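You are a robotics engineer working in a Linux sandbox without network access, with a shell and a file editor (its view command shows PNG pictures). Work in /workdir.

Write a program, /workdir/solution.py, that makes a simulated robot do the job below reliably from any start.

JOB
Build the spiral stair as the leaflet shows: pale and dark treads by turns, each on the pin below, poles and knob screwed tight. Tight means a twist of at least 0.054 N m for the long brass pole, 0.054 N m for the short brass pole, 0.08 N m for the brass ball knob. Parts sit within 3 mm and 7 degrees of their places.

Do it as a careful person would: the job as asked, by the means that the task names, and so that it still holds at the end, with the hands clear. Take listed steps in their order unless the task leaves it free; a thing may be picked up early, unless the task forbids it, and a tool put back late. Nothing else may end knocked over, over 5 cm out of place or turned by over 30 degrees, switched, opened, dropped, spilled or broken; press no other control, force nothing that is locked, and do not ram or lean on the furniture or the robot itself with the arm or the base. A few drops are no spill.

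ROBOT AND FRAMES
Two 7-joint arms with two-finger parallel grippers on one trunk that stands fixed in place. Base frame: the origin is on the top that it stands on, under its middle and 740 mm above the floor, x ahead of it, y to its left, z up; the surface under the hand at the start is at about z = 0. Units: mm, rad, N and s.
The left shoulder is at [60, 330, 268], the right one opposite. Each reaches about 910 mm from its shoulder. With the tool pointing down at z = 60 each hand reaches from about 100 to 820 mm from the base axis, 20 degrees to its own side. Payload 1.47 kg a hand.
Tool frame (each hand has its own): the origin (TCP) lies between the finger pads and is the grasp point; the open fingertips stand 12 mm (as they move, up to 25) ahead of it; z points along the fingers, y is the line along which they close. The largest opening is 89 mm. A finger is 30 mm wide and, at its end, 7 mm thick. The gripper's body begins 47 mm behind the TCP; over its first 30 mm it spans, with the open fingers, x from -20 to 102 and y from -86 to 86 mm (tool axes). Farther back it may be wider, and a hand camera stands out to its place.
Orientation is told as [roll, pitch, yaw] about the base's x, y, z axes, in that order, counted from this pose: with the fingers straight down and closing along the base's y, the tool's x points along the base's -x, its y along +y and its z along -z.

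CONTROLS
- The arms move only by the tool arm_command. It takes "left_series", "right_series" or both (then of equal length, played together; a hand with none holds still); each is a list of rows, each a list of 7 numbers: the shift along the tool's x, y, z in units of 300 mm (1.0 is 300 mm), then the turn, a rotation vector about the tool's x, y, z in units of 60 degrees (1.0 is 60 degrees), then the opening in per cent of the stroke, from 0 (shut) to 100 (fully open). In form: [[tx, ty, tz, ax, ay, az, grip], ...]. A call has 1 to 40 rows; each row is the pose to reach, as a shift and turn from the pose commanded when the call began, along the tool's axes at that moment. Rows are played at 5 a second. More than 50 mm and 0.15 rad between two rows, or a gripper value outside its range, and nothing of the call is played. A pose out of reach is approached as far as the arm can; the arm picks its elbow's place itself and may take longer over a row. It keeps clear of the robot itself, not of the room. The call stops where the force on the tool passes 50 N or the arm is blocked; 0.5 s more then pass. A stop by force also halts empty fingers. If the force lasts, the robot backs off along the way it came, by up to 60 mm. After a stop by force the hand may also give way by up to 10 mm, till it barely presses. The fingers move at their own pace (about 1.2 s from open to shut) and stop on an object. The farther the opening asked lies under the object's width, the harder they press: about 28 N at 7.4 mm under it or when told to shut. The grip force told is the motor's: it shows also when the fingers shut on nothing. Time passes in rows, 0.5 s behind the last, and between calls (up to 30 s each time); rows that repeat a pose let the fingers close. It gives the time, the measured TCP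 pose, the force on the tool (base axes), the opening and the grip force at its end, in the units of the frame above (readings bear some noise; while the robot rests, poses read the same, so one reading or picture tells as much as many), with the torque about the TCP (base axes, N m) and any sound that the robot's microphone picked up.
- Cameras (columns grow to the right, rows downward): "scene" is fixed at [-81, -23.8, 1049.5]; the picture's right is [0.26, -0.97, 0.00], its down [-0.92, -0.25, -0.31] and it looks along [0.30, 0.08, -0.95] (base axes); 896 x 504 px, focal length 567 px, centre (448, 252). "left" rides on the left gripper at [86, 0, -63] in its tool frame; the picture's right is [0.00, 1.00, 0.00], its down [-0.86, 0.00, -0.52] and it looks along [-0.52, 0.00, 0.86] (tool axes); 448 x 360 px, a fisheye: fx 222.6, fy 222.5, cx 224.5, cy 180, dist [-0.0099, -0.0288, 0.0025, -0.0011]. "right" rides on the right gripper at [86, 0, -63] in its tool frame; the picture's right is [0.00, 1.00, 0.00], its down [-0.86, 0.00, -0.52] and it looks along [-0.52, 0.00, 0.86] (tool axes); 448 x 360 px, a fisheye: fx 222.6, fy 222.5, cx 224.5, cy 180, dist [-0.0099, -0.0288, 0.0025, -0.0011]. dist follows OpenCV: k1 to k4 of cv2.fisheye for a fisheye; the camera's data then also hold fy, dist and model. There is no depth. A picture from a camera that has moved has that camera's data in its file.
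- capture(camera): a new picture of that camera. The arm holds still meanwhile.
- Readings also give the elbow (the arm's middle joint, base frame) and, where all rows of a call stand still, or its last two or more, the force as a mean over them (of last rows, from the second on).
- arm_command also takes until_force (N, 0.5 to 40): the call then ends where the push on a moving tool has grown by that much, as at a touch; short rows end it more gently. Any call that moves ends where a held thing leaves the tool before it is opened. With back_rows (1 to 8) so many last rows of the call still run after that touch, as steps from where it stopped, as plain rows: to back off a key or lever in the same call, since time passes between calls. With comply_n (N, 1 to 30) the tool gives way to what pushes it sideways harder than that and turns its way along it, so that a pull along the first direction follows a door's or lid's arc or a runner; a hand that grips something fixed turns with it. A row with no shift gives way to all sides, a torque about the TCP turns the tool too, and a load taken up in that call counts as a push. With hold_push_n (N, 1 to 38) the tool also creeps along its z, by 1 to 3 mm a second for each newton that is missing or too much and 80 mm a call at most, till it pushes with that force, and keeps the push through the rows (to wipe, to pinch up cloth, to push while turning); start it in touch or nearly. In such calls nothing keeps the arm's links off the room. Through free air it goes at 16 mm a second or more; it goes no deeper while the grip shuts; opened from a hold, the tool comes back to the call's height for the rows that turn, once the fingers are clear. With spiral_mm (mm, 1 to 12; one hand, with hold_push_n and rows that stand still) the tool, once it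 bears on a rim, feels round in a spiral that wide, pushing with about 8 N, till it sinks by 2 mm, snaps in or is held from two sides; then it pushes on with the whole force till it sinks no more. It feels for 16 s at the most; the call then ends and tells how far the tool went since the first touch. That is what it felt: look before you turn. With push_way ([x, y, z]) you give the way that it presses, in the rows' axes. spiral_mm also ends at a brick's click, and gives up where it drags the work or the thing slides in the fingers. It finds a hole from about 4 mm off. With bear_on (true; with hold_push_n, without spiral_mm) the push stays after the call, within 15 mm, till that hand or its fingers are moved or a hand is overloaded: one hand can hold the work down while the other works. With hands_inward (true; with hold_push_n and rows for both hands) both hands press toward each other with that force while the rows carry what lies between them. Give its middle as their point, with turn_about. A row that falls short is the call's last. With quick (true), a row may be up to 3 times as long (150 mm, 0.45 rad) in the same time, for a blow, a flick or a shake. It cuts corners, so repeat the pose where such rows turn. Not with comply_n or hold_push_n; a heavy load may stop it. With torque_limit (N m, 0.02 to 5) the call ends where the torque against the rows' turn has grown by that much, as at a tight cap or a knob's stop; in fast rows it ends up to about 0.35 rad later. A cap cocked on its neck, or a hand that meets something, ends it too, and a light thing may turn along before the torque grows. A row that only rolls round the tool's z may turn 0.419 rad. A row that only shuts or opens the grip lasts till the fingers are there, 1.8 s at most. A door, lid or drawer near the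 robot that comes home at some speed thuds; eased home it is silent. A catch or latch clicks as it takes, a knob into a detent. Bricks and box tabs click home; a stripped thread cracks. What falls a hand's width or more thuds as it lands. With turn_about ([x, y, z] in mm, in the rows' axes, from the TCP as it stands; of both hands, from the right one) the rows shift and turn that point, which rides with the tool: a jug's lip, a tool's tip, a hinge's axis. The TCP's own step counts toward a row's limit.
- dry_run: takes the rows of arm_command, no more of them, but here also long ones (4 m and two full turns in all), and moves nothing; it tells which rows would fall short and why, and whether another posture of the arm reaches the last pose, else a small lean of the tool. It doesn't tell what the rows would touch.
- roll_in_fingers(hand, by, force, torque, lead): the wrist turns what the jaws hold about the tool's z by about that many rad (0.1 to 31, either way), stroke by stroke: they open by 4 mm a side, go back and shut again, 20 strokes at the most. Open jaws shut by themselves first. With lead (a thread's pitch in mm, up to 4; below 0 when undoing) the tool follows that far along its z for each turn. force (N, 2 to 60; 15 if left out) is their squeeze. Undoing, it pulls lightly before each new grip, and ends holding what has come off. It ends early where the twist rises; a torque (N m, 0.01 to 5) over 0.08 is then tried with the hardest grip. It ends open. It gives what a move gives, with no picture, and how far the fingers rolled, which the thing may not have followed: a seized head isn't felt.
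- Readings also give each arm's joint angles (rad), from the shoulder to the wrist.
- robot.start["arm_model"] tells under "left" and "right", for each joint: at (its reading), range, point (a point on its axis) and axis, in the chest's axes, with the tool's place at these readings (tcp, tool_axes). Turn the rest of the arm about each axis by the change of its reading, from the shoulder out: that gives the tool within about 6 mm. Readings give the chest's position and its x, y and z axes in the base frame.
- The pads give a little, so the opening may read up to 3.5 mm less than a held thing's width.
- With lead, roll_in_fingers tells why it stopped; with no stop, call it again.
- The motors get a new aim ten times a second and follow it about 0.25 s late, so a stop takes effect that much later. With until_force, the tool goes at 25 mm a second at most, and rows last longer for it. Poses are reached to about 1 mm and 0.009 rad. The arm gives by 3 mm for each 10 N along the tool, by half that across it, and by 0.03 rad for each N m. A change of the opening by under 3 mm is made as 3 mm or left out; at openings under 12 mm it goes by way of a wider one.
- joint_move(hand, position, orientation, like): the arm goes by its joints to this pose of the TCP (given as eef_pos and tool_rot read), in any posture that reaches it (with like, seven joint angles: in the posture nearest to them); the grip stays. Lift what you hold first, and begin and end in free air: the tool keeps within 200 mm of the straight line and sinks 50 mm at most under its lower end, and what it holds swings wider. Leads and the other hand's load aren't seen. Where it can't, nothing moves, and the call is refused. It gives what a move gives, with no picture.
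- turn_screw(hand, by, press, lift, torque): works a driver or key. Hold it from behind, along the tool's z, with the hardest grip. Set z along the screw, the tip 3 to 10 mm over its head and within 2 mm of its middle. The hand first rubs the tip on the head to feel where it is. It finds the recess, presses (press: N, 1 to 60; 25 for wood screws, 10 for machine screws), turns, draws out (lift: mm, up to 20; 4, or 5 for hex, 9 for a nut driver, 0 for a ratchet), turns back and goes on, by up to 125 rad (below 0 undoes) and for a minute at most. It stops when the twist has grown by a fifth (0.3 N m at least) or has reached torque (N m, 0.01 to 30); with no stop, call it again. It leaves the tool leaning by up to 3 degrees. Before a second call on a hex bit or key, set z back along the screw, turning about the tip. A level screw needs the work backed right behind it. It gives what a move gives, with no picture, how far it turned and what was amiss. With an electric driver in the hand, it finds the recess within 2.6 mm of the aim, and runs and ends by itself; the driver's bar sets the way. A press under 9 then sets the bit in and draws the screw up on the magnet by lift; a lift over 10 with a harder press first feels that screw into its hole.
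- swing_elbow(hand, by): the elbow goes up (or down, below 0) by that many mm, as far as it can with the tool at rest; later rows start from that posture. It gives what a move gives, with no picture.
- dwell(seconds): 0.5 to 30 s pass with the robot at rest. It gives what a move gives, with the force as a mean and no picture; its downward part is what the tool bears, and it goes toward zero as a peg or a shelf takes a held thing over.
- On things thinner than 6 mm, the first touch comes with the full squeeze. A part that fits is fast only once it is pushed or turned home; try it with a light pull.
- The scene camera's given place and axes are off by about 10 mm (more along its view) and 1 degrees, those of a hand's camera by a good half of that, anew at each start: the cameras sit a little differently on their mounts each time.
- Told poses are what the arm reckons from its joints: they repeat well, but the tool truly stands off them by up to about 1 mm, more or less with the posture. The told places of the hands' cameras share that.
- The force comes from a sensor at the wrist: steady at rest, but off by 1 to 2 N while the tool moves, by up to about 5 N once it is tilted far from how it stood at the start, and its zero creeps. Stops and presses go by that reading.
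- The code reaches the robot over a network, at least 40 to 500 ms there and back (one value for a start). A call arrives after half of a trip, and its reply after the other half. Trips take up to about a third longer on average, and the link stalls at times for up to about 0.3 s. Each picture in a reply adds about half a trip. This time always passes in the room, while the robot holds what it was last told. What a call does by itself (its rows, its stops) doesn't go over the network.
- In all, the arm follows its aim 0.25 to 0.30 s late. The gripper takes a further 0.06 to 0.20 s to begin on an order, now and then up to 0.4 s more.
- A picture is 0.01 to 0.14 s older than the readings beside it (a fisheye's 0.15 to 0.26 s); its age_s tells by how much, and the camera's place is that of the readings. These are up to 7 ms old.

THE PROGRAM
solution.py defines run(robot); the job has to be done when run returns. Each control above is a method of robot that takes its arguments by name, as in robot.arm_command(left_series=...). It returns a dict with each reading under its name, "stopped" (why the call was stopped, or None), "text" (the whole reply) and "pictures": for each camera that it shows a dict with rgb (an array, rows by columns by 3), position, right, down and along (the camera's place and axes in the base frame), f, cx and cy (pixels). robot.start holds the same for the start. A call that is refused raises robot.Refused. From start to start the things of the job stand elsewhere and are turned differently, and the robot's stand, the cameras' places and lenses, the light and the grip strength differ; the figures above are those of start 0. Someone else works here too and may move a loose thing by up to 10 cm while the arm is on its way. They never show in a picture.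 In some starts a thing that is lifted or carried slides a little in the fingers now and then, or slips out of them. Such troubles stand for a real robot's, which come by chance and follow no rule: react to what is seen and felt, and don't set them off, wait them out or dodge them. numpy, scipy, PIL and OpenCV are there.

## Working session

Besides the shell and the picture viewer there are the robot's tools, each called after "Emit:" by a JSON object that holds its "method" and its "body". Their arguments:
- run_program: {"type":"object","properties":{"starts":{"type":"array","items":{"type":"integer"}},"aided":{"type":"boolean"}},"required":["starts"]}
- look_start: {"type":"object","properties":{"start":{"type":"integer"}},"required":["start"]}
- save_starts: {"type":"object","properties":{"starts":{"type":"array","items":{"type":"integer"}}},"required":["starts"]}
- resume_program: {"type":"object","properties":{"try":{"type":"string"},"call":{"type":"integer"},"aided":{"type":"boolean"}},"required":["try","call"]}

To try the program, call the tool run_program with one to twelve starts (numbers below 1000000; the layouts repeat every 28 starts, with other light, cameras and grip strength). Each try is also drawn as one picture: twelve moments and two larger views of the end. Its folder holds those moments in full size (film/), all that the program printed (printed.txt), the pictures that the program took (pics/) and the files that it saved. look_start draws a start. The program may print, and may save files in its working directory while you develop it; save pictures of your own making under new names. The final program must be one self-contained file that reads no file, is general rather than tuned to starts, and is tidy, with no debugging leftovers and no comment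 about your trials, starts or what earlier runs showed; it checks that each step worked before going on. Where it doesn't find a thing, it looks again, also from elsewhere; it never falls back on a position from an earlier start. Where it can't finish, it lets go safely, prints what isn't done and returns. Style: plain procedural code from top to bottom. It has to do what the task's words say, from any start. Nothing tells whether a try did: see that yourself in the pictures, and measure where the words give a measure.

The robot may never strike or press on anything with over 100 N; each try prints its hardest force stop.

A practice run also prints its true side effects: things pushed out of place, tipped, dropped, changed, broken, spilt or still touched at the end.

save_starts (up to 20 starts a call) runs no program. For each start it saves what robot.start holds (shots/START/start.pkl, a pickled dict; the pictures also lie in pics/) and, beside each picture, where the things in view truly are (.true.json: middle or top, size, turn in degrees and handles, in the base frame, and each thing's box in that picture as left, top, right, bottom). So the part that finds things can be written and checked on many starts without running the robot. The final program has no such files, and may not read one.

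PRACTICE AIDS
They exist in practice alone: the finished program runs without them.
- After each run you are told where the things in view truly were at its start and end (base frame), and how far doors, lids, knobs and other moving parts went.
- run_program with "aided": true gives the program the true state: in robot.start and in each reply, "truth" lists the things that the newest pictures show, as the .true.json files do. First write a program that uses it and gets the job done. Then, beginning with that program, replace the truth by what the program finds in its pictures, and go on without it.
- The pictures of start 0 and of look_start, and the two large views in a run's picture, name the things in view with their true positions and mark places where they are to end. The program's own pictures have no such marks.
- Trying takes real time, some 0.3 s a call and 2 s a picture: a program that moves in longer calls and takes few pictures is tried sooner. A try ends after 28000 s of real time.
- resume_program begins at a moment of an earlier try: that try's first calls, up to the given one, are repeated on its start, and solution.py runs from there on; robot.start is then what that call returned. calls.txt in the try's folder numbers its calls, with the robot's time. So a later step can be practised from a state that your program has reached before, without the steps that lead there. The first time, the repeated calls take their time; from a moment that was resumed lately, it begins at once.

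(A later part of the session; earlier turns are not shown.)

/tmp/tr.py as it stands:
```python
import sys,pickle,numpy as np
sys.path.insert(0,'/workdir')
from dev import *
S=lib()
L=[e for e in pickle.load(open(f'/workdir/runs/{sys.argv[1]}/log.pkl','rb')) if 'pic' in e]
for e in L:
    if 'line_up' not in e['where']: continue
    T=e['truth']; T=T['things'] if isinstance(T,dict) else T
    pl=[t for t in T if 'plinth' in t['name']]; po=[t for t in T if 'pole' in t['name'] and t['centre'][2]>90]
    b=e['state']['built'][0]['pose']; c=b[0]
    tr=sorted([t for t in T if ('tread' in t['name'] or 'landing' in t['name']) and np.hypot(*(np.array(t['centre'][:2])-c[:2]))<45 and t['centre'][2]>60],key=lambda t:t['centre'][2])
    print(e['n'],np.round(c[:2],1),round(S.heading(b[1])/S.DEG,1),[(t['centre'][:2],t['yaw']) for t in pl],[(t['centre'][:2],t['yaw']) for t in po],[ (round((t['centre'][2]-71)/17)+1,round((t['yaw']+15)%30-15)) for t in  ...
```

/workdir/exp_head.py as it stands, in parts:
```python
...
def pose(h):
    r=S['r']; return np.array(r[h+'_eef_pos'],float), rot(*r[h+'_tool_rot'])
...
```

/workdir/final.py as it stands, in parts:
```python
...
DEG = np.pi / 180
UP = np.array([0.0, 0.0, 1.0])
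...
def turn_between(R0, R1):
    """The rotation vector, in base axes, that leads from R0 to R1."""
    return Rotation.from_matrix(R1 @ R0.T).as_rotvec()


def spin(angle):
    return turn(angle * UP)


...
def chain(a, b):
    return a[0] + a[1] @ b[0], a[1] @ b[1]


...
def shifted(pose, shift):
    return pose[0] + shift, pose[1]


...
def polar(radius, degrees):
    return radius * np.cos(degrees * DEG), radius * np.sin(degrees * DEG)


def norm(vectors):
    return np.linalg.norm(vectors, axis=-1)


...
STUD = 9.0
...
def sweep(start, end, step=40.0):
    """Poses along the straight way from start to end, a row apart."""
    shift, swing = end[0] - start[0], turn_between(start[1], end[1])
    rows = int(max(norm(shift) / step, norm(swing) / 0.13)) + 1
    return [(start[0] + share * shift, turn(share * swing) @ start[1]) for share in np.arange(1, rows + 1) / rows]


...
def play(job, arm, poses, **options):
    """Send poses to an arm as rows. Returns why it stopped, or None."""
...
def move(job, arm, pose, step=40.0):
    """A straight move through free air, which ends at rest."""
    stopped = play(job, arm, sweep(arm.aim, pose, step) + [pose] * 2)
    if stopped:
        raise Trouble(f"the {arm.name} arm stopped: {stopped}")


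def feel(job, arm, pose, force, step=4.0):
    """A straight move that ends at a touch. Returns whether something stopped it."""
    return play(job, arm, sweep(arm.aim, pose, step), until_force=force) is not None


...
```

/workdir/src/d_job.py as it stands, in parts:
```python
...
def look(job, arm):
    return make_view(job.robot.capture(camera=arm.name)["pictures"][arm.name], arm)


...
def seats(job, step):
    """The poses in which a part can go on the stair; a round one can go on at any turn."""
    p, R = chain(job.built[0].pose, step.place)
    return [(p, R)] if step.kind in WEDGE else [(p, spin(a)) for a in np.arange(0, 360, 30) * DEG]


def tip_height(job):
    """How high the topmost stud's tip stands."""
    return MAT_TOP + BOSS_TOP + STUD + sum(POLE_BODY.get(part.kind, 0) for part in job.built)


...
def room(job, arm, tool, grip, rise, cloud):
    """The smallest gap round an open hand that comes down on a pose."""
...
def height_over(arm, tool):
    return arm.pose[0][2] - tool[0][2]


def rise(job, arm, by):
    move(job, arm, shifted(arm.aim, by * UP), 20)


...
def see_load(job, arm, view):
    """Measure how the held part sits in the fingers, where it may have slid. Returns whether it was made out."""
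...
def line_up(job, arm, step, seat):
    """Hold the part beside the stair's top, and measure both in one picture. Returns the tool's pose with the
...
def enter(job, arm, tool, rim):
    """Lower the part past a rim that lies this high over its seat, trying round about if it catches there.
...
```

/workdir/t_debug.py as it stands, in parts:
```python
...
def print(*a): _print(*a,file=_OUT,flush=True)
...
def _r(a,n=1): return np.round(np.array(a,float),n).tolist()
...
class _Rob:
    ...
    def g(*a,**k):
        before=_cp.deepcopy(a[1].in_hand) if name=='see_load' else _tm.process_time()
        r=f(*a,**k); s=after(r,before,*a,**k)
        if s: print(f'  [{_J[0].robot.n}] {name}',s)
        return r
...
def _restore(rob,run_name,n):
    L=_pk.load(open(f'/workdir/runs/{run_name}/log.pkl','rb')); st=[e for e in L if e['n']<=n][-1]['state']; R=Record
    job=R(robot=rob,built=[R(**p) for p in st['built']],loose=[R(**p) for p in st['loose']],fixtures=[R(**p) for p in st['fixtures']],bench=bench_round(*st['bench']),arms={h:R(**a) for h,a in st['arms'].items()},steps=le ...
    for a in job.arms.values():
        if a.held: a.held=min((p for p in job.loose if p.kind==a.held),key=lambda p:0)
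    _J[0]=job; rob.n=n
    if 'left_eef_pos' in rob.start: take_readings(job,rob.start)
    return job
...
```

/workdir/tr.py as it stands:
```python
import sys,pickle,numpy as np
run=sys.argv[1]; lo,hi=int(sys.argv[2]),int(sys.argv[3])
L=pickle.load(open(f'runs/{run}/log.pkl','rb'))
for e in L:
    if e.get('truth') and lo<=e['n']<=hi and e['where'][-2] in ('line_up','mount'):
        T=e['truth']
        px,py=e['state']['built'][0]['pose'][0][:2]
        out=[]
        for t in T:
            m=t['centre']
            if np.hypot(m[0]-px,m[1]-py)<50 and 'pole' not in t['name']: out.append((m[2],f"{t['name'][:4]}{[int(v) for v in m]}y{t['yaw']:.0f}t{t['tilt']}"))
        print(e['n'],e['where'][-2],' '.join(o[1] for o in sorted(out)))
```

```bash
cd /workdir
cat > st.py <<'E'
import re,glob,sys,numpy as np
pol=lambda r,a:(r*np.cos(np.radians(a)),r*np.sin(np.radians(a)))
P=[(0,0)]+[pol(s,a) for s,c in((1.1,6),(2.2,12)) for a in np.arange(c)*360/c]
for f in sorted(glob.glob(f'runs/{sys.argv[1]}_start*/debug.txt')):
    L=open(f).read().split('\n'); out=[]; name=hand=None
    for i,l in enumerate(L):
        m=re.search(r'choose (.*?):',l)
        if m: name=m.group(1); hand=re.findall(r'(left|right)',l)[-1]
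        if 'line_up' in l and ('tread' in name or 'landing' in name):
            yaw=np.radians(float(re.findall(r'y(-?[\d.]+) l',l)[-1])); k=0
            for l2 in L[i+1:]:
                m=re.search(r'feel (\w+) off \[(.*?)\] F\[(.*?)\]',l2)
                if not m: k=None; break
                off=np.array(eval(m.group(2))); F=np.array(eval(m.group(3)))
                if off[2]<2.0: break
                k+=1
            if k is None: continue
            e=np.array(P[k])+off[:2]+(F[:2]-[-.3,.1])/8
            c,s=np.cos(yaw),np.sin(yaw); t=np.array([-(c*e[0]+s*e[1]),-s*e[0]+c*e[1]])
            out.append(f"{name[-2:].strip()}{hand[0]}:{k}"+(f"({t[0]:.1f},{t[1]:.1f})" if k else ''))
    print(f[9:16],' '.join(out))
E
python st.py 028; python tr.py 028_start40 700 980 | sed -E 's/\[[^]]*\]//g'; sed -n '/^def fit/,/^def quality/p;/^def calibrate/,/^def [a-z]*_/p' src/b_vision.py
```

```text
start31 1r:0 2r:0 3r:0 4l:0 5l:0 6r:5(0.8,0.1) 7l:0 8l:0 9l:0 10l:0 11r:3(0.6,-1.0) ngr:0
start32 1r:0 2l:0 3l:0 4l:3(0.1,0.9) 5r:0 6l:2(0.0,-0.4) 7l:2(0.4,-0.6) 8l:0 9r:0 10r:0 11r:0 ngr:0
start34 1l:0 2r:0 3l:0 4r:0 5l:2(-0.4,0.2) 6l:0 7l:0 8l:0 9r:0 10l:0 11r:0 ngr:0
start35 1r:0 2l:0 3r:0 4l:3(-0.9,0.8) 5l:0 6l:0 7l:0 8r:0 9r:0 10l:0 11l:0 ngr:0
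start37 1r:3(1.5,0.1) 1r:4(-0.1,-1.1) 2r:0 3l:0 4r:0 5l:0 6r:0 7r:0 8l:0 9r:0 10l:0 11l:0 ngr:0
start38 1r:4(0.2,-0.5) 2l:0 3l:0 4l:3(-0.1,0.2) 5r:0 6r:0 7r:0 8l:0 9l:0 10l:0 11r:0 ngr:0
start40 1r:3(1.1,-0.8) 2l:0 3l:4(1.1,0.2) 4r:2(0.0,-0.2) 5r:0 6r:15(2.1,0.6) 7l:2(0.1,-0.6) 8l:0 9l:0 10l:0 11r:0 ngr:3(1.1,-0.4)
start41 1r:0 2r:0 3l:0 4l:0 5r:0 6l:0 7r:6(1.4,0.3) 8r:0 9l:0 10r:0 11l:0 ngr:0
start44 1r:0 2l:2(0.0,0.8) 2l:4(0.6,0.1) 2r:0 3l:0 4r:0 5l:0 6l:0 7l:0 8l:0 9r:0 10r:0
start45 1r:4(0.6,-1.2) 2l:0 3l:4(0.1,0.1) 4r:0 5l:0 6l:2(-0.3,-0.2) 7r:1(0.9,-0.0) 8l:0 9l:0 10r:0 11r:4(0.8,-0.8) ngr:0
start46 1r:3(0.9,0.0) 2l:0 3l:2(0.3,0.2) 3l:0 3r:0 4r:0 5l:0 5l:0 5r:3(-0.3,0.2) 5r:6(0.4,-0.3) 5l:4(0.4,0.2) 5l:0 5l:0 6r:0 7r:7(1.6,-0.1) 8l:0 9r:0 10r:0 11r:0 ngr:0
start47 1r:4(-0.2,-0.4) 2r:3(0.8,1.2) 2r:4(0.9,0.3) 2r:0 3l:4(0.8,0.6) 4r:0 5r:0 6l:0 7r:0 8r:0 9l:0 10l:0 11r:4(-0.4,0.1) 11r:3(1.0,-0.1) 11r:4(-0.2,0.7) 11r:5(-1.3,0.4) ngr:0
718 mount paley120t0 darky150t1 paley-179t1 darky-149t1 paley-119t1 darky-89t1 paley-59t1 darky-29t1 paley1t1 darky31t2 paley61t2 raily90t3
771 line_up paley120t0 darky150t1 paley-179t1 darky-149t1 paley-119t1 darky-89t1 paley-59t1 darky-29t1 paley1t1 darky31t2 paley61t2 raily91t3 brasy-169t0
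834 line_up paley120t0 darky150t0 paley-179t0 darky-149t0 paley-118t0 darky-88t0 paley-58t1 darky-28t1 paley2t2 darky32t2 paley63t2 raily93t3 brasy-169t1
955 line_up paley120t0 darky150t0 paley-179t0 darky-149t0 paley-118t0 darky-88t0 paley-58t1 darky-28t1 paley3t1 darky33t2 paley64t2 raily94t3 brasy-168t4
def fit(views, group, pose, freedom, reaches=(5, 3, 2, 1.5), blockers=(), expected=None):
    """Shift and turn an outline onto the pictures' edges. Freedom is how far from the expected pose
    it may be along and about x, y and z."""
    expected = expected or pose
    pull = np.diag(0.5 / np.array(freedom, float) ** 2)
    for reach in reaches:
        rows, offsets, weights = [np.zeros((0, 6))], [[]], [[]]
        for view in views:
            points, uv, normals = seen_edges(view, group, pose, blockers)
            if len(points):
                rates = pixel_rates(view, points, normals)
                offset, weight = nearest_edges(view, uv, normals, reach)
                rows.append(np.c_[rates, np.cross(points - pose[0], rates)])
                offsets.append(offset)
                weights.append(weight)
        J, offsets, weights = np.vstack(rows), np.concatenate(offsets), np.concatenate(weights)
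        back, change = np.r_[expected[0] - pose[0], turn_between(pose[1], expected[1])], np.zeros(6)
        for width in (2, 1, 0.5, 0.5):
            w = weights / (1 + ((offsets - J @ change) / max(width * reach / 3, 0.3)) ** 2)
            change = np.linalg.solve(J.T @ (J * w[:, None]) + pull, J.T @ (w * offsets) + pull @ back)
        pose = pose[0] + change[:3], turn(change[3:]) @ pose[1]
    return pose


def likeliest(views, kind, poses, count):
    """The few of many poses whose outlines lie best on the pictures, none much like another."""
    places, turns = np.array([p for p, _ in poses]), np.array([R for _, R in poses])
    points, ways = FACES[kind]
    points, ways = places[:, None] + points @ turns.transpose(0, 2, 1), ways @ turns.transpose(0, 2, 1)
    scores = 0
    for view in views:
        uv = project(view, points)
        along = project(view, points + 0.1 * ways) - uv
        normals = along[..., ::-1] * [1, -1] / np.maximum(norm(along), 1e-9)[..., None]
        scores = scores + (agreement(view.soft_field, uv, normals) * in_sight(view, uv)).sum(1)
    chosen = []
    for _ in range(count):
        best = scores.argmax()
        chosen.append(poses[best])
        scores[norm(points - points[best]).max(1) < 5] = -np.inf
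    return chosen


def upper_edges(solids):
    """The edges that show from above, with thin rods as lines: enough to compare many poses quickly."""
    eye = np.array([1.0, 1.0, 1e4])
    points, ways = outline([s for s in solids if s.form != "ball"], eye, 4.0)
    keep = ~hidden(solids, points, eye, -0.12) & (points[:, 2] > 1) & (ways[:, 2] < 0.5)
    rods = [[*s.xy, z] for s in solids if s.form == "rod" and s.r < 2 for z in np.arange(s.z0 + 6, s.z1, 6)]
    return np.vstack([points[keep], *rods]), np.vstack([ways[keep], *[UP] * len(rods)])


FACES = {kind: upper_edges(SHAPES[kind]) for kind in ("plinth", "tread", "landing")}


# ---------------------------------------------------------------- finding the parts

GOOD = 0.52   # the quality at which an outline counts as found
CELL = 1.5    # of the plans that are searched for round and for brass things
FLOORS = np.array([0, MAT_TOP, MAT_TOP + SLAB_TOP])   # what things stand on: bench, mat, plinth
LEVEL = (50, 50, 0.3, 0.002, 0.002, 1)
LOOSE = (50, 50, 10, 0.2, 0.2, 1)
KNOB_LYING = turn([0, 81 * DEG, 0])


def ring_kernel(radii):
    y, x = np.mgrid[-11:12, -11:12] * CELL
    band = sum(np.exp(-0.5 * ((np.hypot(x, y) - r) / 1.1) ** 2) / r for r in radii)
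    angle = 2 * np.arctan2(y, x)
    return [(band * wave(angle) / band.sum()).astype(np.float32) for wave in (np.cos, np.sin)]


def plan(views, area, z, radii=None):
    """Over an area (x0, x1, y0, y1) at a height: how well rings of these radii show, or else how brassy it is."""
    x, y = np.meshgrid(np.arange(area[0], area[1], CELL), np.arange(area[2], area[3], CELL))
    cells = np.dstack([x, y, np.full_like(x, z)])
    total, weights = np.zeros(x.shape), np.full(x.shape, 0.3)
    for view in views:
        uv = project(view, cells)
        slant = norm(cells[..., :2] - view.eye[:2]) / (view.eye[2] - z)
        weight = cv2.erode(in_sight(view, uv).astype(np.uint8), np.ones((9, 9))) * np.clip(1.5 - slant, 0, 1) ** 2
        if radii:
            field = edge_field(sample(view.even, uv), 2.5)
            value = sum(cv2.filter2D(field[..., i], -1, kernel) for i, kernel in enumerate(ring_kernel(radii)))
        else:
            value = cv2.erode(cv2.GaussianBlur(sample(view.brass, uv), (0, 0), 1), np.ones((3, 3)))
        total, weights = total + weight * value, weights + weight
    return total / weights


def peaks(values, area, count):
    """The places of a plan's highest peaks."""
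    values = values.astype(np.float32)
    rows, columns = np.nonzero(values == cv2.dilate(values, np.ones((15, 15))))
    order = np.argsort(-values[rows, columns])[:count]
    return np.c_[area[0] + columns[order] * CELL, area[2] + rows[order] * CELL]


def best_views(views, point, count=3):
    """The views that show a point and its surroundings best."""
    around = point + np.array([[0, 0, 0], [0, 0, 0], [35, 0, 0], [-35, 0, 0], [0, 35, 0], [0, -35, 0]])
    merits = [in_sight(v, project(v, around)).mean() ** 2 * (v.eye - point)[2] / norm(v.eye - point) ** 2 for v in views]
    return [views[i] for i in np.argsort(merits)[::-1][:count] if merits[i] > 0.25 * max(merits)]


def best_fit(views, kind, guesses, freedom, blockers=()):
    """The part that comes of the best of several guesses."""
    poses = [fit(views, alone(kind), guess, freedom, blockers=blockers) for guess in guesses]
    marks = [quality(views, alone(kind), pose, blockers) for pose in poses]
    return Record(kind=kind, pose=poses[int(np.argmax(marks))], quality=max(marks))


def outlines(parts):
    return [(part.kind, part.pose) for part in parts]


def middle_of(part):
    return outward(part.pose, SPHERES[part.kind][:, :3].mean(0))


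def apart(parts):
    """These parts, without those that lie where an earlier one does."""
    return [part for i, part in enumerate(parts) if all(norm(middle_of(part) - middle_of(other)) > 10 for other in parts[:i])]


def find_stair(views, area, group):
    """The plinth with what has been built on it: its pose and its quality."""
    top = MAT_TOP + BOSS_TOP + RISE * sum(kind in WEDGE for kind, _ in group)
    found = [(None, 0.0)]
    for xy in peaks(plan(views, area, top, [12]) + plan(views, area, top), area, 6):
        near = best_views(views, np.array([*xy, 30]), 1)
        guesses = [(np.array([*xy, MAT_TOP]), spin(a)) for a in np.arange(0, 360, 2) * DEG]
        for guess in likeliest(near, "plinth", guesses, 5) if near else ():
            pose = fit(near, group, guess, (50, 50, 5, 0.02, 0.02, 1))
            found.append((pose, quality(near, group, pose)))
    return max(found, key=lambda entry: entry[1])


def finger_edges(view):
    """Points along the silhouettes of the wide open fingers, with their pixels and normals."""
    edges = np.array([[[-15, 44.75, -22], [-15, 44.75, 6]], [[-11, 44.4, 10], [11, 44.4, 10]],
                      [[15, 46, 10.2], [15, 50, 10.2]], [[15, 52, 7], [15, 52, -2]]])
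    lines = [np.linspace(*edge * [1, side, 1], int(norm(edge[1] - edge[0])) + 2) for edge in edges for side in (1, -1)]
    points, ahead = (outward(view.tool, np.vstack([line[part] for line in lines])) for part in (slice(-1), slice(1, None)))
    uv = project(view, points)
    along = project(view, ahead) - uv
    return points, uv, along[:, ::-1] * [1, -1] / norm(along)[:, None]


def calibrate(views, plinth):
def calibrate(views, plinth):
    """Work out how a hand's camera really sits, from its fingers and from the plinth as seen from several sides.
    """Work out how a hand's camera really sits, from its fingers and from the plinth as seen from several sides.
    Returns the plinth's pose."""
    Returns the plinth's pose."""
    arm, sightings = views[0].arm, []
    arm, sightings = views[0].arm, []
    for view in views:
    for view in views:
        guesses = [shifted(plinth, [dx, dy, 0]) for dx in range(-20, 21, 2) for dy in range(-20, 21, 2)]
        guesses = [shifted(plinth, [dx, dy, 0]) for dx in range(-20, 21, 2) for dy in range(-20, 21, 2)]
        seen = best_fit([view], "plinth", likeliest([view], "plinth", guesses, 2), (50, 50, 8, 0.02, 0.02, 0.05))
        seen = best_fit([view], "plinth", likeliest([view], "plinth", guesses, 2), (50, 50, 8, 0.02, 0.02, 0.05))
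        points, uv, normals = seen_edges(view, alone("plinth"), seen.pose)
        points, uv, normals = seen_edges(view, alone("plinth"), seen.pose)
        if len(uv) > 150 and seen.quality > 0.45:
        if len(uv) > 150 and seen.quality > 0.45:
            offsets, weights = nearest_edges(view, uv, normals, 1.5)
            offsets, weights = nearest_edges(view, uv, normals, 1.5)
            sightings.append((view, inward(seen.pose, points), uv + offsets[:, None] * normals, normals, weights))
            sightings.append((view, inward(seen.pose, points), uv + offsets[:, None] * normals, normals, weights))
    if len(sightings) < 2:
    if len(sightings) < 2:
        raise Trouble(f"the {arm.name} camera does not make out the plinth")
        raise Trouble(f"the {arm.name} camera does not make out the plinth")
    pose = np.array([*plinth[0][:2], MAT_TOP]), spin(heading(plinth[1]))
    pose = np.array([*plinth[0][:2], MAT_TOP]), spin(heading(plinth[1]))
    pull = np.diag([0, 0, 0] + [0.1] * 3 + [3e4] * 3)
    pull = np.diag([0, 0, 0] + [0.1] * 3 + [3e4] * 3)
    for width, finger_reach in ((20, 0), (5, 0), (2, 0), (1, 0), (3, 7), (2, 5), (1, 3), (0.6, 2), (0.5, 2), (0.5, 2)):
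    for width, finger_reach in ((20, 0), (5, 0), (2, 0), (1, 0), (3, 7), (2, 5), (1, 3), (0.6, 2), (0.5, 2), (0.5, 2)):
        measured = []
        measured = []
        for view, own, targets, normals, weights in sightings:
        for view, own, targets, normals, weights in sightings:
            points = outward(pose, own)
            points = outward(pose, own)
            measured.append((view, points, normals, ((targets - project(view, points)) * normals).sum(1), weights, 1))
            measured.append((view, points, normals, ((targets - project(view, points)) * normals).sum(1), weights, 1))
        for view in views if finger_reach else ():
        for view in views if finger_reach else ():
            points, uv, normals = finger_edges(view)
            points, uv, normals = finger_edges(view)
            measured.append((view, points, normals, *nearest_edges(view, uv, normals, finger_reach), 0))
            measured.append((view, points, normals, *nearest_edges(view, uv, normals, finger_reach), 0))
        matrix, wish = pull, -pull @ np.r_[0, 0, 0, arm.mount]
        matrix, wish = pull, -pull @ np.r_[0, 0, 0, arm.mount]
        for view, points, normals, offsets, weights, on_plinth in measured:
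        for view, points, normals, offsets, weights, on_plinth in measured:
            rates = pixel_rates(view, points, normals)
            rates = pixel_rates(view, points, normals)
            J = np.c_[on_plinth * rates[:, :2], on_plinth * np.cross(points - pose[0], rates)[:, 2],
            J = np.c_[on_plinth * rates[:, :2], on_plinth * np.cross(points - pose[0], rates)[:, 2],
                      -rates @ view.axes, -np.cross(points - view.eye, rates) @ view.axes]
                      -rates @ view.axes, -np.cross(points - view.eye, rates) @ view.axes]
            w = weights / (1 + (offsets / width) ** 2)
            w = weights / (1 + (offsets / width) ** 2)
            matrix, wish = matrix + J.T @ (J * w[:, None]), wish + J.T @ (w * offsets)
            matrix, wish = matrix + J.T @ (J * w[:, None]), wish + J.T @ (w * offsets)
        change = np.linalg.solve(matrix, wish)
        change = np.linalg.solve(matrix, wish)
        pose, arm.mount = (pose[0] + [*change[:2], 0], spin(change[2]) @ pose[1]), arm.mount + change[3:]
        pose, arm.mount = (pose[0] + [*change[:2], 0], spin(change[2]) @ pose[1]), arm.mount + change[3:]
        for view in views:
        for view in views:
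            mount_view(view)
            mount_view(view)
    return pose
    return pose




LEANS = [np.eye(3)] + [turn(np.array([*polar(size * DEG, way), 0])) for size in (9, 17) for way in range(0, 360, 60)]
LEANS = [np.eye(3)] + [turn(np.array([*polar(size * DEG, way), 0])) for size in (9, 17) for way in range(0, 360, 60)]




def step_at(views, top, kinds, blockers):
def step_at(views, top, kinds, blockers):
    """The tread or landing whose hub's top is about here."""
    near, found = best_views(views, top), []
    for kind in kinds if near else ():
        guesses = [(top - RISE * tip[:, 2], tip @ spin(a)) for a in np.arange(0, 360, 4) * DEG for tip in LEANS]
        found.append(best_fit(near, kind, likeliest(near, kind, guesses, 2), LOOSE, blockers))
    return max(found, key=lambda part: part.quality + 0.1 * (part.kind == "landing"), default=None)   # it has a tread's edges too


def brightness(views, part):
    """How light a step's plate is against the rest of the pictures."""
    spots = outward(part.pose, np.array([[*polar(r, a), 6] for r in (24, 32, 40, 48) for a in (2, 10, 18, 26)]))
    values = []
    for view in best_views(views, spots.mean(0)):
        uv = project(view, spots)
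        seen = in_sight(view, uv)
        if seen.any():
            values.append(np.median(sample(view.rgb, uv[None])[0, seen, 1]) / np.median(view.rgb[view.open > 0, 1]))
    return np.median(values) if values else np.nan


def find_steps(views, area, built, count):
    """What looks like an upright tread or landing in an area, the likeliest first."""
    layers = {z: plan(views, area, z, [6.4, 12]) for z in RISE + np.array([0, MAT_TOP / 2, MAT_TOP])}
    found = []
    for xy in peaks(np.max(list(layers.values()), 0), area, count):
        cell = int(round((xy[1] - area[2]) / CELL)), int(round((xy[0] - area[0]) / CELL))
        top = np.array([*xy, max(layers, key=lambda z: layers[z][cell])])
        if all(norm(xy - part.pose[0][:2]) > 20 for part in built + [part for part in found if part.quality > GOOD]):
            found += filter(None, [step_at(views, top, ("tread", "landing"), outlines(built))])
    return apart(sorted(found, key=lambda part: -part.quality))


def knob_at(views, spot, blockers=()):
    """The knob, standing or lying, that is about here."""
    floor = FLOORS[abs(FLOORS + 12 - spot[2]).argmin()]
    turns = [np.eye(3)] + [spin(a) @ KNOB_LYING for a in np.arange(0, 360, 20) * DEG]
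    guesses = [(np.array([*(spot - along * R[:, 2])[:2], floor - lowest("knob", R)]), R) for R in turns for along in (12, BALL_MIDDLE)]
    return best_fit(views, "knob", guesses, (8, 8, 0.1, 0.002, 0.002, 0.3), blockers)


def find_knob(views, area, known, blockers):
    found = []
    for z in FLOORS[:2] + 12:
        for xy in peaks(plan(views, area, z) + plan(views, area, z, [12]), area, 5):
            spot = np.array([*xy, z])
            near = best_views(views, spot)
            if near and all(sphere_gap(spheres_at(part.kind, part.pose), np.array([[*spot, 0]])) > 3 for part in known):
                found.append(knob_at(near, spot, blockers))
    return max(found, key=lambda part: part.quality, default=None)


def is_brass(views, pole):
    """Whether there is brass all along a supposed pole, which looks duller the more it is seen end on."""
    axis = outward(pole.pose, np.linspace(25, POLE_BODY[pole.kind] - 5, 10)[:, None] * UP)
    total = np.zeros(len(axis))
    for view in best_views(views, axis[5], 4):
        uv = project(view, axis)
        least = 0.25 + 0.4 * norm(np.cross(axis - view.eye, pole.pose[1][:, 2])) / norm(axis - view.eye)
        total += in_sight(view, uv) * (sample(cv2.dilate(cv2.blur(view.brass, (3, 3)), np.ones((3, 3))), uv[None])[0] - least)
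    return (total > 0).mean() > 0.85


def find_pole(views, area, kind, built, poles):
    """A pole that stands upright on the mat or on the plinth, other than these."""
    found = []
    for xy in peaks(np.min([plan(views, area, z) for z in (45, 65, 85)], 0), area, 10):
        near = best_views(views, np.array([*xy, 80]), 4)
        floor = MAT_TOP + SLAB_TOP * (abs(inward(built[0].pose, np.array([*xy, MAT_TOP]))).max() < 80)
        if near and all(norm(xy - part.pose[0][:2]) > 30 for part in built + poles):
            guesses = [(np.array([*(xy + shift), floor]), np.eye(3)) for shift in ((0, 0), (4, 0), (-4, 0), (0, 4), (0, -4))]
            found.append(best_fit(near, kind, guesses, (8, 8, 0.3, 0.005, 0.005, 0.001), outlines(built + poles)))
    return max((pole for pole in found if pole.quality > 0.3 and is_brass(views, pole)), key=lambda pole: pole.quality, default=None)
```

```bash
cd /workdir; cat build.sh; cat > t_x.py <<'E'

def _tilt(job,arm,ref):
    v=look(job,arm); keep=arm.in_hand; see_load.__wrapped__(job,arm,v); r=_r(turn_between(ref[1],arm.in_hand[1])/DEG); arm.in_hand=keep; return r
def _run(rob):
    job=_restore(rob,'028_start47',135); arm=job.arms['right']; step=job.steps[0]
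    arm.held=min((p for p in job.loose if p.kind=='tread'),key=lambda p:norm(p.pose[0][:2]-[202,-85]))
    seat=seats(job,step)[0]
    tool=line_up(job,arm,step,seat); ref=arm.in_hand
    move(job,arm,shifted(tool,height_over(arm,tool)*UP))
    rim=tip_height(job)-STUD-chain(tool,arm.in_hand)[0][2]
    feel(job,arm,shifted(tool,(rim+3)*UP),6,2.5); print('tilt0',_tilt(job,arm,ref))
    good=[]
    for force,stp in ((2.5,.5),(4,.5)):
        for probe in [(0,0)]+[polar(1.0,a) for a in range(0,360,60)]:
            aim=shifted(tool,[*probe,0]); move(job,arm,shifted(aim,(rim+1.5)*UP),10); f0=arm.force; o=_r(arm.pose[0]-arm.aim[0])
            st=play(job,arm,sweep(arm.aim,shifted(aim,(rim-5.5)*UP),stp),until_force=force)
            h=height_over(arm,aim)-rim
            print(force,_r(probe),'pre',o,bool(st),'h',_r(h),'dF',_r(arm.force-f0),'off',_r(arm.pose[0][:2]-aim[0][:2]),'tilt',_tilt(job,arm,ref))
            if h<-4: good.append(shifted(aim,(arm.force-f0)*[1,1,0]/2.5))
            rise(job,arm,3-h)
    tool=(np.mean([g[0] for g in good],0),tool[1]); print('centre',_r(tool[0]))
    move(job,arm,shifted(tool,(rim+1.5)*UP),10)
    if feel(job,arm,shifted(tool,(rim-6)*UP),4,.5): return
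    for h in (60,40,25,18,12,8):
        if feel(job,arm,shifted(tool,h*UP),9): print('stuck',_r(height_over(arm,tool)),_tilt(job,arm,ref)); return
        print('h',h,_r(arm.force),_r(arm.moment,3))
    hub=chain(tool,arm.in_hand)[0]; Rp=chain(tool,arm.in_hand)[1]
    for aside in (0,1.5,3,4.5,-1.5,-3,-4.5,0):
        aim=chain((hub,spin(aside*DEG)),shifted(tool,-hub))
        move(job,arm,shifted(aim,7*UP),5); f0,m0=arm.force,arm.moment
        st=play(job,arm,sweep(arm.aim,shifted(aim,-3*UP),.5),until_force=2.5); h=height_over(arm,aim)
        move(job,arm,shifted(aim,(h-1.2)*UP)); play(job,arm,[arm.aim]*4)
        F=arm.force-f0; M=arm.moment-m0+np.cross(arm.pose[0]-hub,F)/1000
        print('aside',aside,bool(st),'h',_r(h),'h2',_r(height_over(arm,aim)),'F',_r(F@Rp),'M',_r(M@Rp,3),'tilt',_tilt(job,arm,ref))
        move(job,arm,shifted(aim,7*UP),5)
E
./build.sh t_x.py
```

```text
#!/bin/bash
cd /workdir; (for f in a_shapes b_vision b2_fallen c_motion d_job; do cat src/$f.py; echo; echo; done) | python -c "
import sys,re; print(re.sub(r'\n{4,}','\n\n\n',sys.stdin.read()).rstrip())" > final.py
if [ "$1" = final ]; then cp final.py solution.py; else cat final.py t_debug.py $1 > solution.py; fi; python -m pyflakes solution.py 2>/dev/null; python -c "import ast;ast.parse(open('solution.py').read())"
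```

Emit:
{"method": "resume_program", "body": {"try": "028_start47", "call": 135, "aided": true}}

```text
start 47: the program ran to its end; ended at 540 s after 118 calls; force stops 0; side effects: ss tread5 is still touched; ss pole is still touched; picture: runs/029_start47/film.png
truly, at the start (base frame, mm): pale maple tread middle [167.0, -243.0, 38.0], turned -18.0 degrees; dark walnut tread middle [256.0, 178.0, 42.0], turned -15.0 degrees; pale maple tread middle [361.0, -122.0, 42.0], turned -15.0 degrees; dark walnut tread middle [466.0, 278.0, 42.0], turned -15.0 degrees; pale maple tread middle [466.0, 178.0, 42.0], turned -15.0 degrees; dark walnut tread middle [174.0, -63.0, 38.0], turned 108.0 degrees; pale maple tread middle [256.0, 278.0, 42.0], turned -15.0 degrees; dark walnut tread middle [361.0, -222.0, 42.0], turned -15.0 degrees; pale maple tread middle [463.0, -107.0, 42.0], turned -122.0 degrees; dark walnut tread middle [361.0, 278.0, 42.0], turned -15.0 degrees; pale maple tread middle [361.0, 178.0, 42.0], turned -15.0 degrees; railed landing middle [476.0, -268.0, 45.0], turned 94.0 degrees; long brass pole middle [438.0, 365.0, 74.0], turned 90.0 degrees; short brass pole middle [382.0, 365.0, 58.0], turned 90.0 degrees; brass ball knob middle [337.0, 407.0, 21.0], turned -171.0 degrees; stair leaflet middle [640.0, 86.0, 133.0], turned -89.0 degrees
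truly, at the end (base frame, mm): pale maple tread middle [167.0, -243.0, 38.0], turned -18.0 degrees; dark walnut tread middle [256.0, 178.0, 42.0], turned -15.0 degrees; pale maple tread middle [295.0, 36.0, 71.0], turned 120.0 degrees; dark walnut tread middle [466.0, 278.0, 42.0], turned -15.0 degrees; pale maple tread middle [466.0, 178.0, 42.0], turned -15.0 degrees; dark walnut tread middle [293.0, 21.0, 98.0], turned 150.0 degrees; pale maple tread middle [256.0, 278.0, 42.0], turned -15.0 degrees; dark walnut tread middle [361.0, -222.0, 42.0], turned -15.0 degrees; pale maple tread middle [463.0, -107.0, 42.0], turned -122.0 degrees; dark walnut tread middle [361.0, 278.0, 42.0], turned -15.0 degrees; pale maple tread middle [361.0, 178.0, 42.0], turned -15.0 degrees; railed landing middle [476.0, -268.0, 45.0], turned 94.0 degrees; long brass pole middle [324.0, 20.0, 103.0], turned 94.0 degrees; short brass pole middle [382.0, 365.0, 58.0], turned 90.0 degrees; brass ball knob middle [337.0, 407.0, 21.0], turned -171.0 degrees; slate plinth middle [324.0, 20.0, 29.0], turned -90.0 degrees
END calls 253 real 262 left 13
```

```bash
cd /workdir; cat runs/029_start47/debug.txt | cut -c1-170
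```

```text
  [138] see_load q0.74/0.75 d[0.9, 0.8, -0.1] r[0.8, 2.6, 0.2] w23.8
  [138] line_up stair [323.0, 20.4, 10.0] y0.3 l0.0 axis [323.2, 20.3, 56.0] tool [336.6, 22.7, 86.4] y15.2 l156.8
tilt0 [0.3, -0.3, 0.2]
2.5 [0.0, 0.0] pre [0.0, 0.3, 0.0] False h -5.4 dF [0.2, 0.4, 0.1] off [0.1, 0.3] tilt [0.0, -0.3, 0.3]
2.5 [1.0, 0.0] pre [-0.1, -0.0, -0.2] True h -3.6 dF [-0.3, 0.3, 0.8] off [-0.4, 0.6] tilt [0.1, -0.4, 0.2]
2.5 [0.5, 0.9] pre [0.6, -0.8, -0.3] True h -3.0 dF [-0.6, 0.3, 0.2] off [0.3, -0.4] tilt [0.1, -0.5, 0.3]
2.5 [-0.5, 0.9] pre [0.0, -0.5, 0.7] False h -5.1 dF [0.5, 0.4, 0.0] off [0.1, -0.4] tilt [0.0, -0.3, 0.2]
2.5 [-1.0, 0.0] pre [-0.1, -0.2, -0.2] True h -3.5 dF [0.6, 0.4, 1.0] off [0.7, 0.3] tilt [-0.1, -0.2, 0.2]
2.5 [-0.5, -0.9] pre [-0.4, -0.7, -0.4] True h -2.1 dF [0.4, 0.6, 0.8] off [-0.3, -0.3] tilt [0.1, -0.3, 0.2]
2.5 [0.5, -0.9] pre [-0.6, -0.5, -0.1] True h -2.9 dF [-0.2, 1.0, 0.2] off [-0.6, 0.4] tilt [0.1, -0.4, 0.3]
4 [0.0, 0.0] pre [-0.1, -0.9, 0.2] True h -3.5 dF [-0.3, 0.6, 0.9] off [0.1, 0.2] tilt [-0.1, -0.5, 0.3]
4 [1.0, 0.0] pre [0.3, -1.2, -0.2] True h -2.9 dF [-0.7, 0.8, 0.3] off [0.0, -0.3] tilt [-0.1, -0.3, 0.3]
4 [0.5, 0.9] pre [-0.3, -1.0, 0.4] False h -6.0 dF [-0.2, 0.0, 0.1] off [-0.5, -0.7] tilt [-0.2, -0.4, 0.3]
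4 [-0.5, 0.9] pre [0.2, -0.9, 0.0] False h -5.0 dF [0.3, 0.6, -0.2] off [0.2, -0.8] tilt [-0.2, -0.5, 0.3]
4 [-1.0, 0.0] pre [-0.1, -0.3, 0.7] False h -4.8 dF [1.5, 1.5, 0.4] off [0.3, 0.2] tilt [-0.1, -0.4, 0.3]
4 [-0.5, -0.9] pre [-0.1, -0.8, -0.1] True h -3.0 dF [0.0, 0.9, 0.8] off [0.1, 0.1] tilt [-0.1, -0.3, 0.1]
4 [0.5, -0.9] pre [0.0, -1.0, -0.2] True h -2.4 dF [-0.3, 0.4, 0.9] off [-0.3, -0.1] tilt [-0.3, -0.5, 0.4]
centre [336.5, 23.5, 86.4]
  [199] feel False off [0.0, -0.9, -0.5] F[-0.3, 0.7, 0.1] w23.8
h 60 [0.0, 0.7, 0.0] [-0.02, -0.09, 0.03]
h 40 [-0.3, 0.5, -0.1] [-0.04, -0.1, 0.03]
h 25 [-0.4, 0.3, 0.1] [-0.04, -0.09, 0.04]
h 18 [-0.2, 0.5, -0.1] [-0.07, -0.04, 0.05]
h 12 [0.7, 0.5, 1.3] [-0.05, -0.02, 0.03]
h 8 [-0.1, 0.2, 0.5] [-0.01, -0.07, 0.03]
aside 0 True h -0.3 h2 -0.3 F [-1.7, 1.6, 2.6] M [0.046, -0.371, 0.047] tilt [-0.3, 0.8, 0.4]
aside 1.5 True h 5.0 h2 4.9 F [0.6, 2.9, 8.8] M [-0.101, 0.061, -0.004] tilt [-0.4, 0.9, 0.4]
aside 3 True h 5.0 h2 4.9 F [1.0, 4.0, 7.3] M [-0.259, 0.347, 0.001] tilt [-0.4, 0.7, 0.5]
aside 4.5 True h 5.6 h2 5.5 F [0.1, 1.9, 4.4] M [-0.026, 0.014, -0.007] tilt [-0.6, 0.8, 0.6]
aside -1.5 True h 6.1 h2 6.1 F [-0.5, 1.5, 5.2] M [-0.108, 0.01, -0.01] tilt [-0.2, 0.7, 0.4]
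aside -3 True h 6.1 h2 6.0 F [2.3, 1.4, 6.0] M [-0.218, 0.049, -0.016] tilt [-0.6, 0.9, 0.4]
aside -4.5 True h 5.9 h2 5.7 F [0.5, 2.8, 4.3] M [-0.243, -0.089, -0.008] tilt [-0.6, 0.7, 0.4]
aside 0 True h 4.7 h2 4.7 F [-0.7, 1.1, 1.0] M [-0.052, 0.016, 0.002] tilt [-0.5, 0.6, 0.5]
calls 253 real 262 robot 539.7
```

```bash
cd /workdir
cat > t_x.py <<'E'

def _tilt(job,arm,ref):
    v=look(job,arm); keep=arm.in_hand; see_load.__wrapped__(job,arm,v); r=_r(turn_between(ref[1],arm.in_hand[1])/DEG); arm.in_hand=keep; return r
def _run(rob):
    job=_restore(rob,'028_start47',236); arm=job.arms['right']; step=job.steps[0]
    arm.held=min((p for p in job.loose if p.kind=='tread'),key=lambda p:norm(p.pose[0][:2]-[224,169]))
    seat=seats(job,step)[0]
    tool=line_up(job,arm,step,seat); ref=arm.in_hand
    move(job,arm,shifted(tool,height_over(arm,tool)*UP))
    tool=enter(job,arm,tool,tip_height(job)-STUD-chain(tool,arm.in_hand)[0][2])
    if feel(job,arm,shifted(tool,8*UP),9): print('stuck',_r(height_over(arm,tool)),_tilt(job,arm,ref)); return
    hub=chain(tool,arm.in_hand)[0]; Rp=chain(tool,arm.in_hand)[1]
    for aside in (0,1,2,3,4,6,-1,-2,-3,-4,-6,0):
        aim=chain((hub,spin(aside*DEG)),shifted(tool,-hub))
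        move(job,arm,shifted(aim,7*UP),5); f0,m0=arm.force,arm.moment
        st=play(job,arm,sweep(arm.aim,shifted(aim,-3*UP),.5),until_force=2.5); h=height_over(arm,aim)
        ya=turn_between(tool[1],arm.pose[1])[2]/DEG
        F1=arm.force-f0; M1=arm.moment-m0+np.cross(arm.pose[0]-hub,F1)/1000
        move(job,arm,shifted(aim,(h-1.0)*UP)); play(job,arm,[arm.aim]*4)
        F=arm.force-f0; M=arm.moment-m0+np.cross(arm.pose[0]-hub,F)/1000
        print('aside',aside,_r(ya),bool(st),'h',_r(h),_r(F1@Rp),_r(M1@Rp,2),'h2',_r(height_over(arm,aim)),'F',_r(F@Rp),'M',_r(M@Rp,2),'tilt',_tilt(job,arm,ref))
        move(job,arm,shifted(aim,7*UP),5)
E
./build.sh t_x.py
```

```text
(no output)
```

Emit:
{"method": "resume_program", "body": {"try": "028_start47", "call": 236, "aided": true}}

```text
start 47: the program ran to its end; ended at 695 s after 80 calls; force stops 0; side effects: ss tread1 is still touched; picture: runs/030_start47/film.png
truly, at the start (base frame, mm): pale maple tread middle [167.0, -243.0, 38.0], turned -18.0 degrees; dark walnut tread middle [256.0, 178.0, 42.0], turned -15.0 degrees; pale maple tread middle [361.0, -122.0, 42.0], turned -15.0 degrees; dark walnut tread middle [466.0, 278.0, 42.0], turned -15.0 degrees; pale maple tread middle [466.0, 178.0, 42.0], turned -15.0 degrees; dark walnut tread middle [174.0, -63.0, 38.0], turned 108.0 degrees; pale maple tread middle [256.0, 278.0, 42.0], turned -15.0 degrees; dark walnut tread middle [361.0, -222.0, 42.0], turned -15.0 degrees; pale maple tread middle [463.0, -107.0, 42.0], turned -122.0 degrees; dark walnut tread middle [361.0, 278.0, 42.0], turned -15.0 degrees; pale maple tread middle [361.0, 178.0, 42.0], turned -15.0 degrees; railed landing middle [476.0, -268.0, 45.0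], turned 94.0 degrees; long brass pole middle [438.0, 365.0, 74.0], turned 90.0 degrees; short brass pole middle [382.0, 365.0, 58.0], turned 90.0 degrees; brass ball knob middle [337.0, 407.0, 21.0], turned -171.0 degrees; stair leaflet middle [640.0, 86.0, 133.0], turned -89.0 degrees
truly, at the end (base frame, mm): pale maple tread middle [167.0, -243.0, 38.0], turned -18.0 degrees; dark walnut tread middle [294.0, 20.0, 98.0], turned 150.0 degrees; pale maple tread middle [296.0, 36.0, 71.0], turned 121.0 degrees; dark walnut tread middle [466.0, 278.0, 42.0], turned -15.0 degrees; pale maple tread middle [466.0, 178.0, 42.0], turned -15.0 degrees; dark walnut tread middle [273.0, -159.0, 42.0], turned 90.0 degrees; pale maple tread middle [256.0, 278.0, 42.0], turned -15.0 degrees; dark walnut tread middle [361.0, -222.0, 42.0], turned -15.0 degrees; pale maple tread middle [463.0, -107.0, 42.0], turned -122.0 degrees; dark walnut tread middle [361.0, 278.0, 42.0], turned -15.0 degrees; pale maple tread middle [361.0, 178.0, 42.0], turned -15.0 degrees; railed landing middle [476.0, -268.0, 45.0], turned 94.0 degrees; long brass pole middle [325.0, 20.0, 103.0], turned 94.0 degrees; short brass pole middle [382.0, 365.0, 58.0], turned 90.0 degrees; brass ball knob middle [337.0, 407.0, 21.0], turned -171.0 degrees; slate plinth middle [325.0, 20.0, 29.0], turned -90.0 degrees
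END calls 316 real 230 left 13
```

```bash
cd /workdir; cat runs/030_start47/debug.txt | cut -c1-170
```

```text
  [239] see_load q0.68/0.68 d[1.4, 0.6, 1.6] r[0.4, 0.9, -0.2] w24.1
  [239] line_up stair [322.9, 20.3, 10.0] y-0.1 l0.0 axis [323.8, 20.3, 56.0] tool [339.8, 19.4, 87.8] y-0.3 l154.7
  [243] feel False off [-0.1, 0.5, -0.5] F[-0.8, 0.6, -0.3] w24.1
aside 0 0.2 True h -0.4 [0.7, -0.6, 0.8] [0.03, 0.01, 0.02] h2 -1.2 F [2.5, 0.2, 1.3] M [0.02, 0.09, 0.03] tilt [-0.4, 1.4, -0.0]
aside 1 0.7 True h 4.3 [-0.1, -0.2, 0.3] [0.02, 0.01, 0.02] h2 4.4 F [-0.8, -0.0, 0.7] M [0.03, -0.02, 0.02] tilt [-0.2, 1.1, -0.0]
aside 2 2.1 True h -0.0 [0.3, -0.2, 0.6] [0.01, 0.01, 0.0] h2 -0.0 F [1.2, -1.9, 2.1] M [0.04, 0.01, -0.01] tilt [-0.2, 1.3, -0.1]
aside 3 3.2 True h 5.8 [0.2, 0.6, 0.5] [-0.03, 0.05, 0.0] h2 5.3 F [1.5, -0.2, 1.3] M [-0.03, 0.07, -0.02] tilt [-0.2, 1.3, -0.2]
aside 4 3.8 True h -0.0 [-0.2, 0.5, 1.4] [-0.06, -0.04, -0.06] h2 0.1 F [1.4, 0.7, 3.3] M [-0.1, -0.05, -0.11] tilt [-0.3, 2.0, -0.2]
aside 6 5.9 True h 0.4 [-0.9, 1.1, 0.2] [-0.06, -0.0, -0.02] h2 -0.0 F [-0.8, 0.6, 2.3] M [-0.08, -0.04, -0.05] tilt [-0.2, 2.4, -0.4]
aside -1 -0.8 True h -0.4 [-1.1, -0.3, 0.5] [-0.01, -0.02, -0.0] h2 -0.7 F [-0.9, 0.1, 2.6] M [-0.04, -0.04, 0.01] tilt [-0.2, 2.8, -0.4]
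aside -2 -1.9 True h -0.4 [-0.5, 0.1, 0.2] [-0.01, -0.08, -0.02] h2 -0.7 F [-0.5, 0.2, 2.5] M [-0.04, -0.13, -0.02] tilt [-0.3, 3.0, -0.3]
aside -3 -3.0 True h -0.1 [-0.1, 0.1, 0.7] [-0.05, -0.03, -0.0] h2 -0.3 F [1.0, -2.4, 1.7] M [0.01, -0.01, -0.01] tilt [-0.2, 3.1, -0.6]
aside -4 -3.8 True h -0.4 [-0.6, 0.8, 0.3] [-0.01, -0.06, -0.01] h2 -0.4 F [-0.4, 1.5, 2.7] M [-0.02, -0.05, 0.01] tilt [-0.3, 3.3, -0.6]
aside -6 -6.1 True h 0.2 [-0.5, 2.7, 1.1] [-0.06, -0.03, -0.0] h2 -0.2 F [-0.3, 2.4, 2.8] M [-0.05, -0.05, -0.01] tilt [-0.2, 2.8, -0.7]
aside 0 -0.2 True h -1.1 [-0.5, 0.8, 0.3] [-0.02, -0.02, -0.0] h2 -1.2 F [-0.2, 1.1, 2.4] M [-0.05, -0.01, -0.02] tilt [-0.2, 2.5, -0.8]
calls 316 real 230 robot 694.7
```

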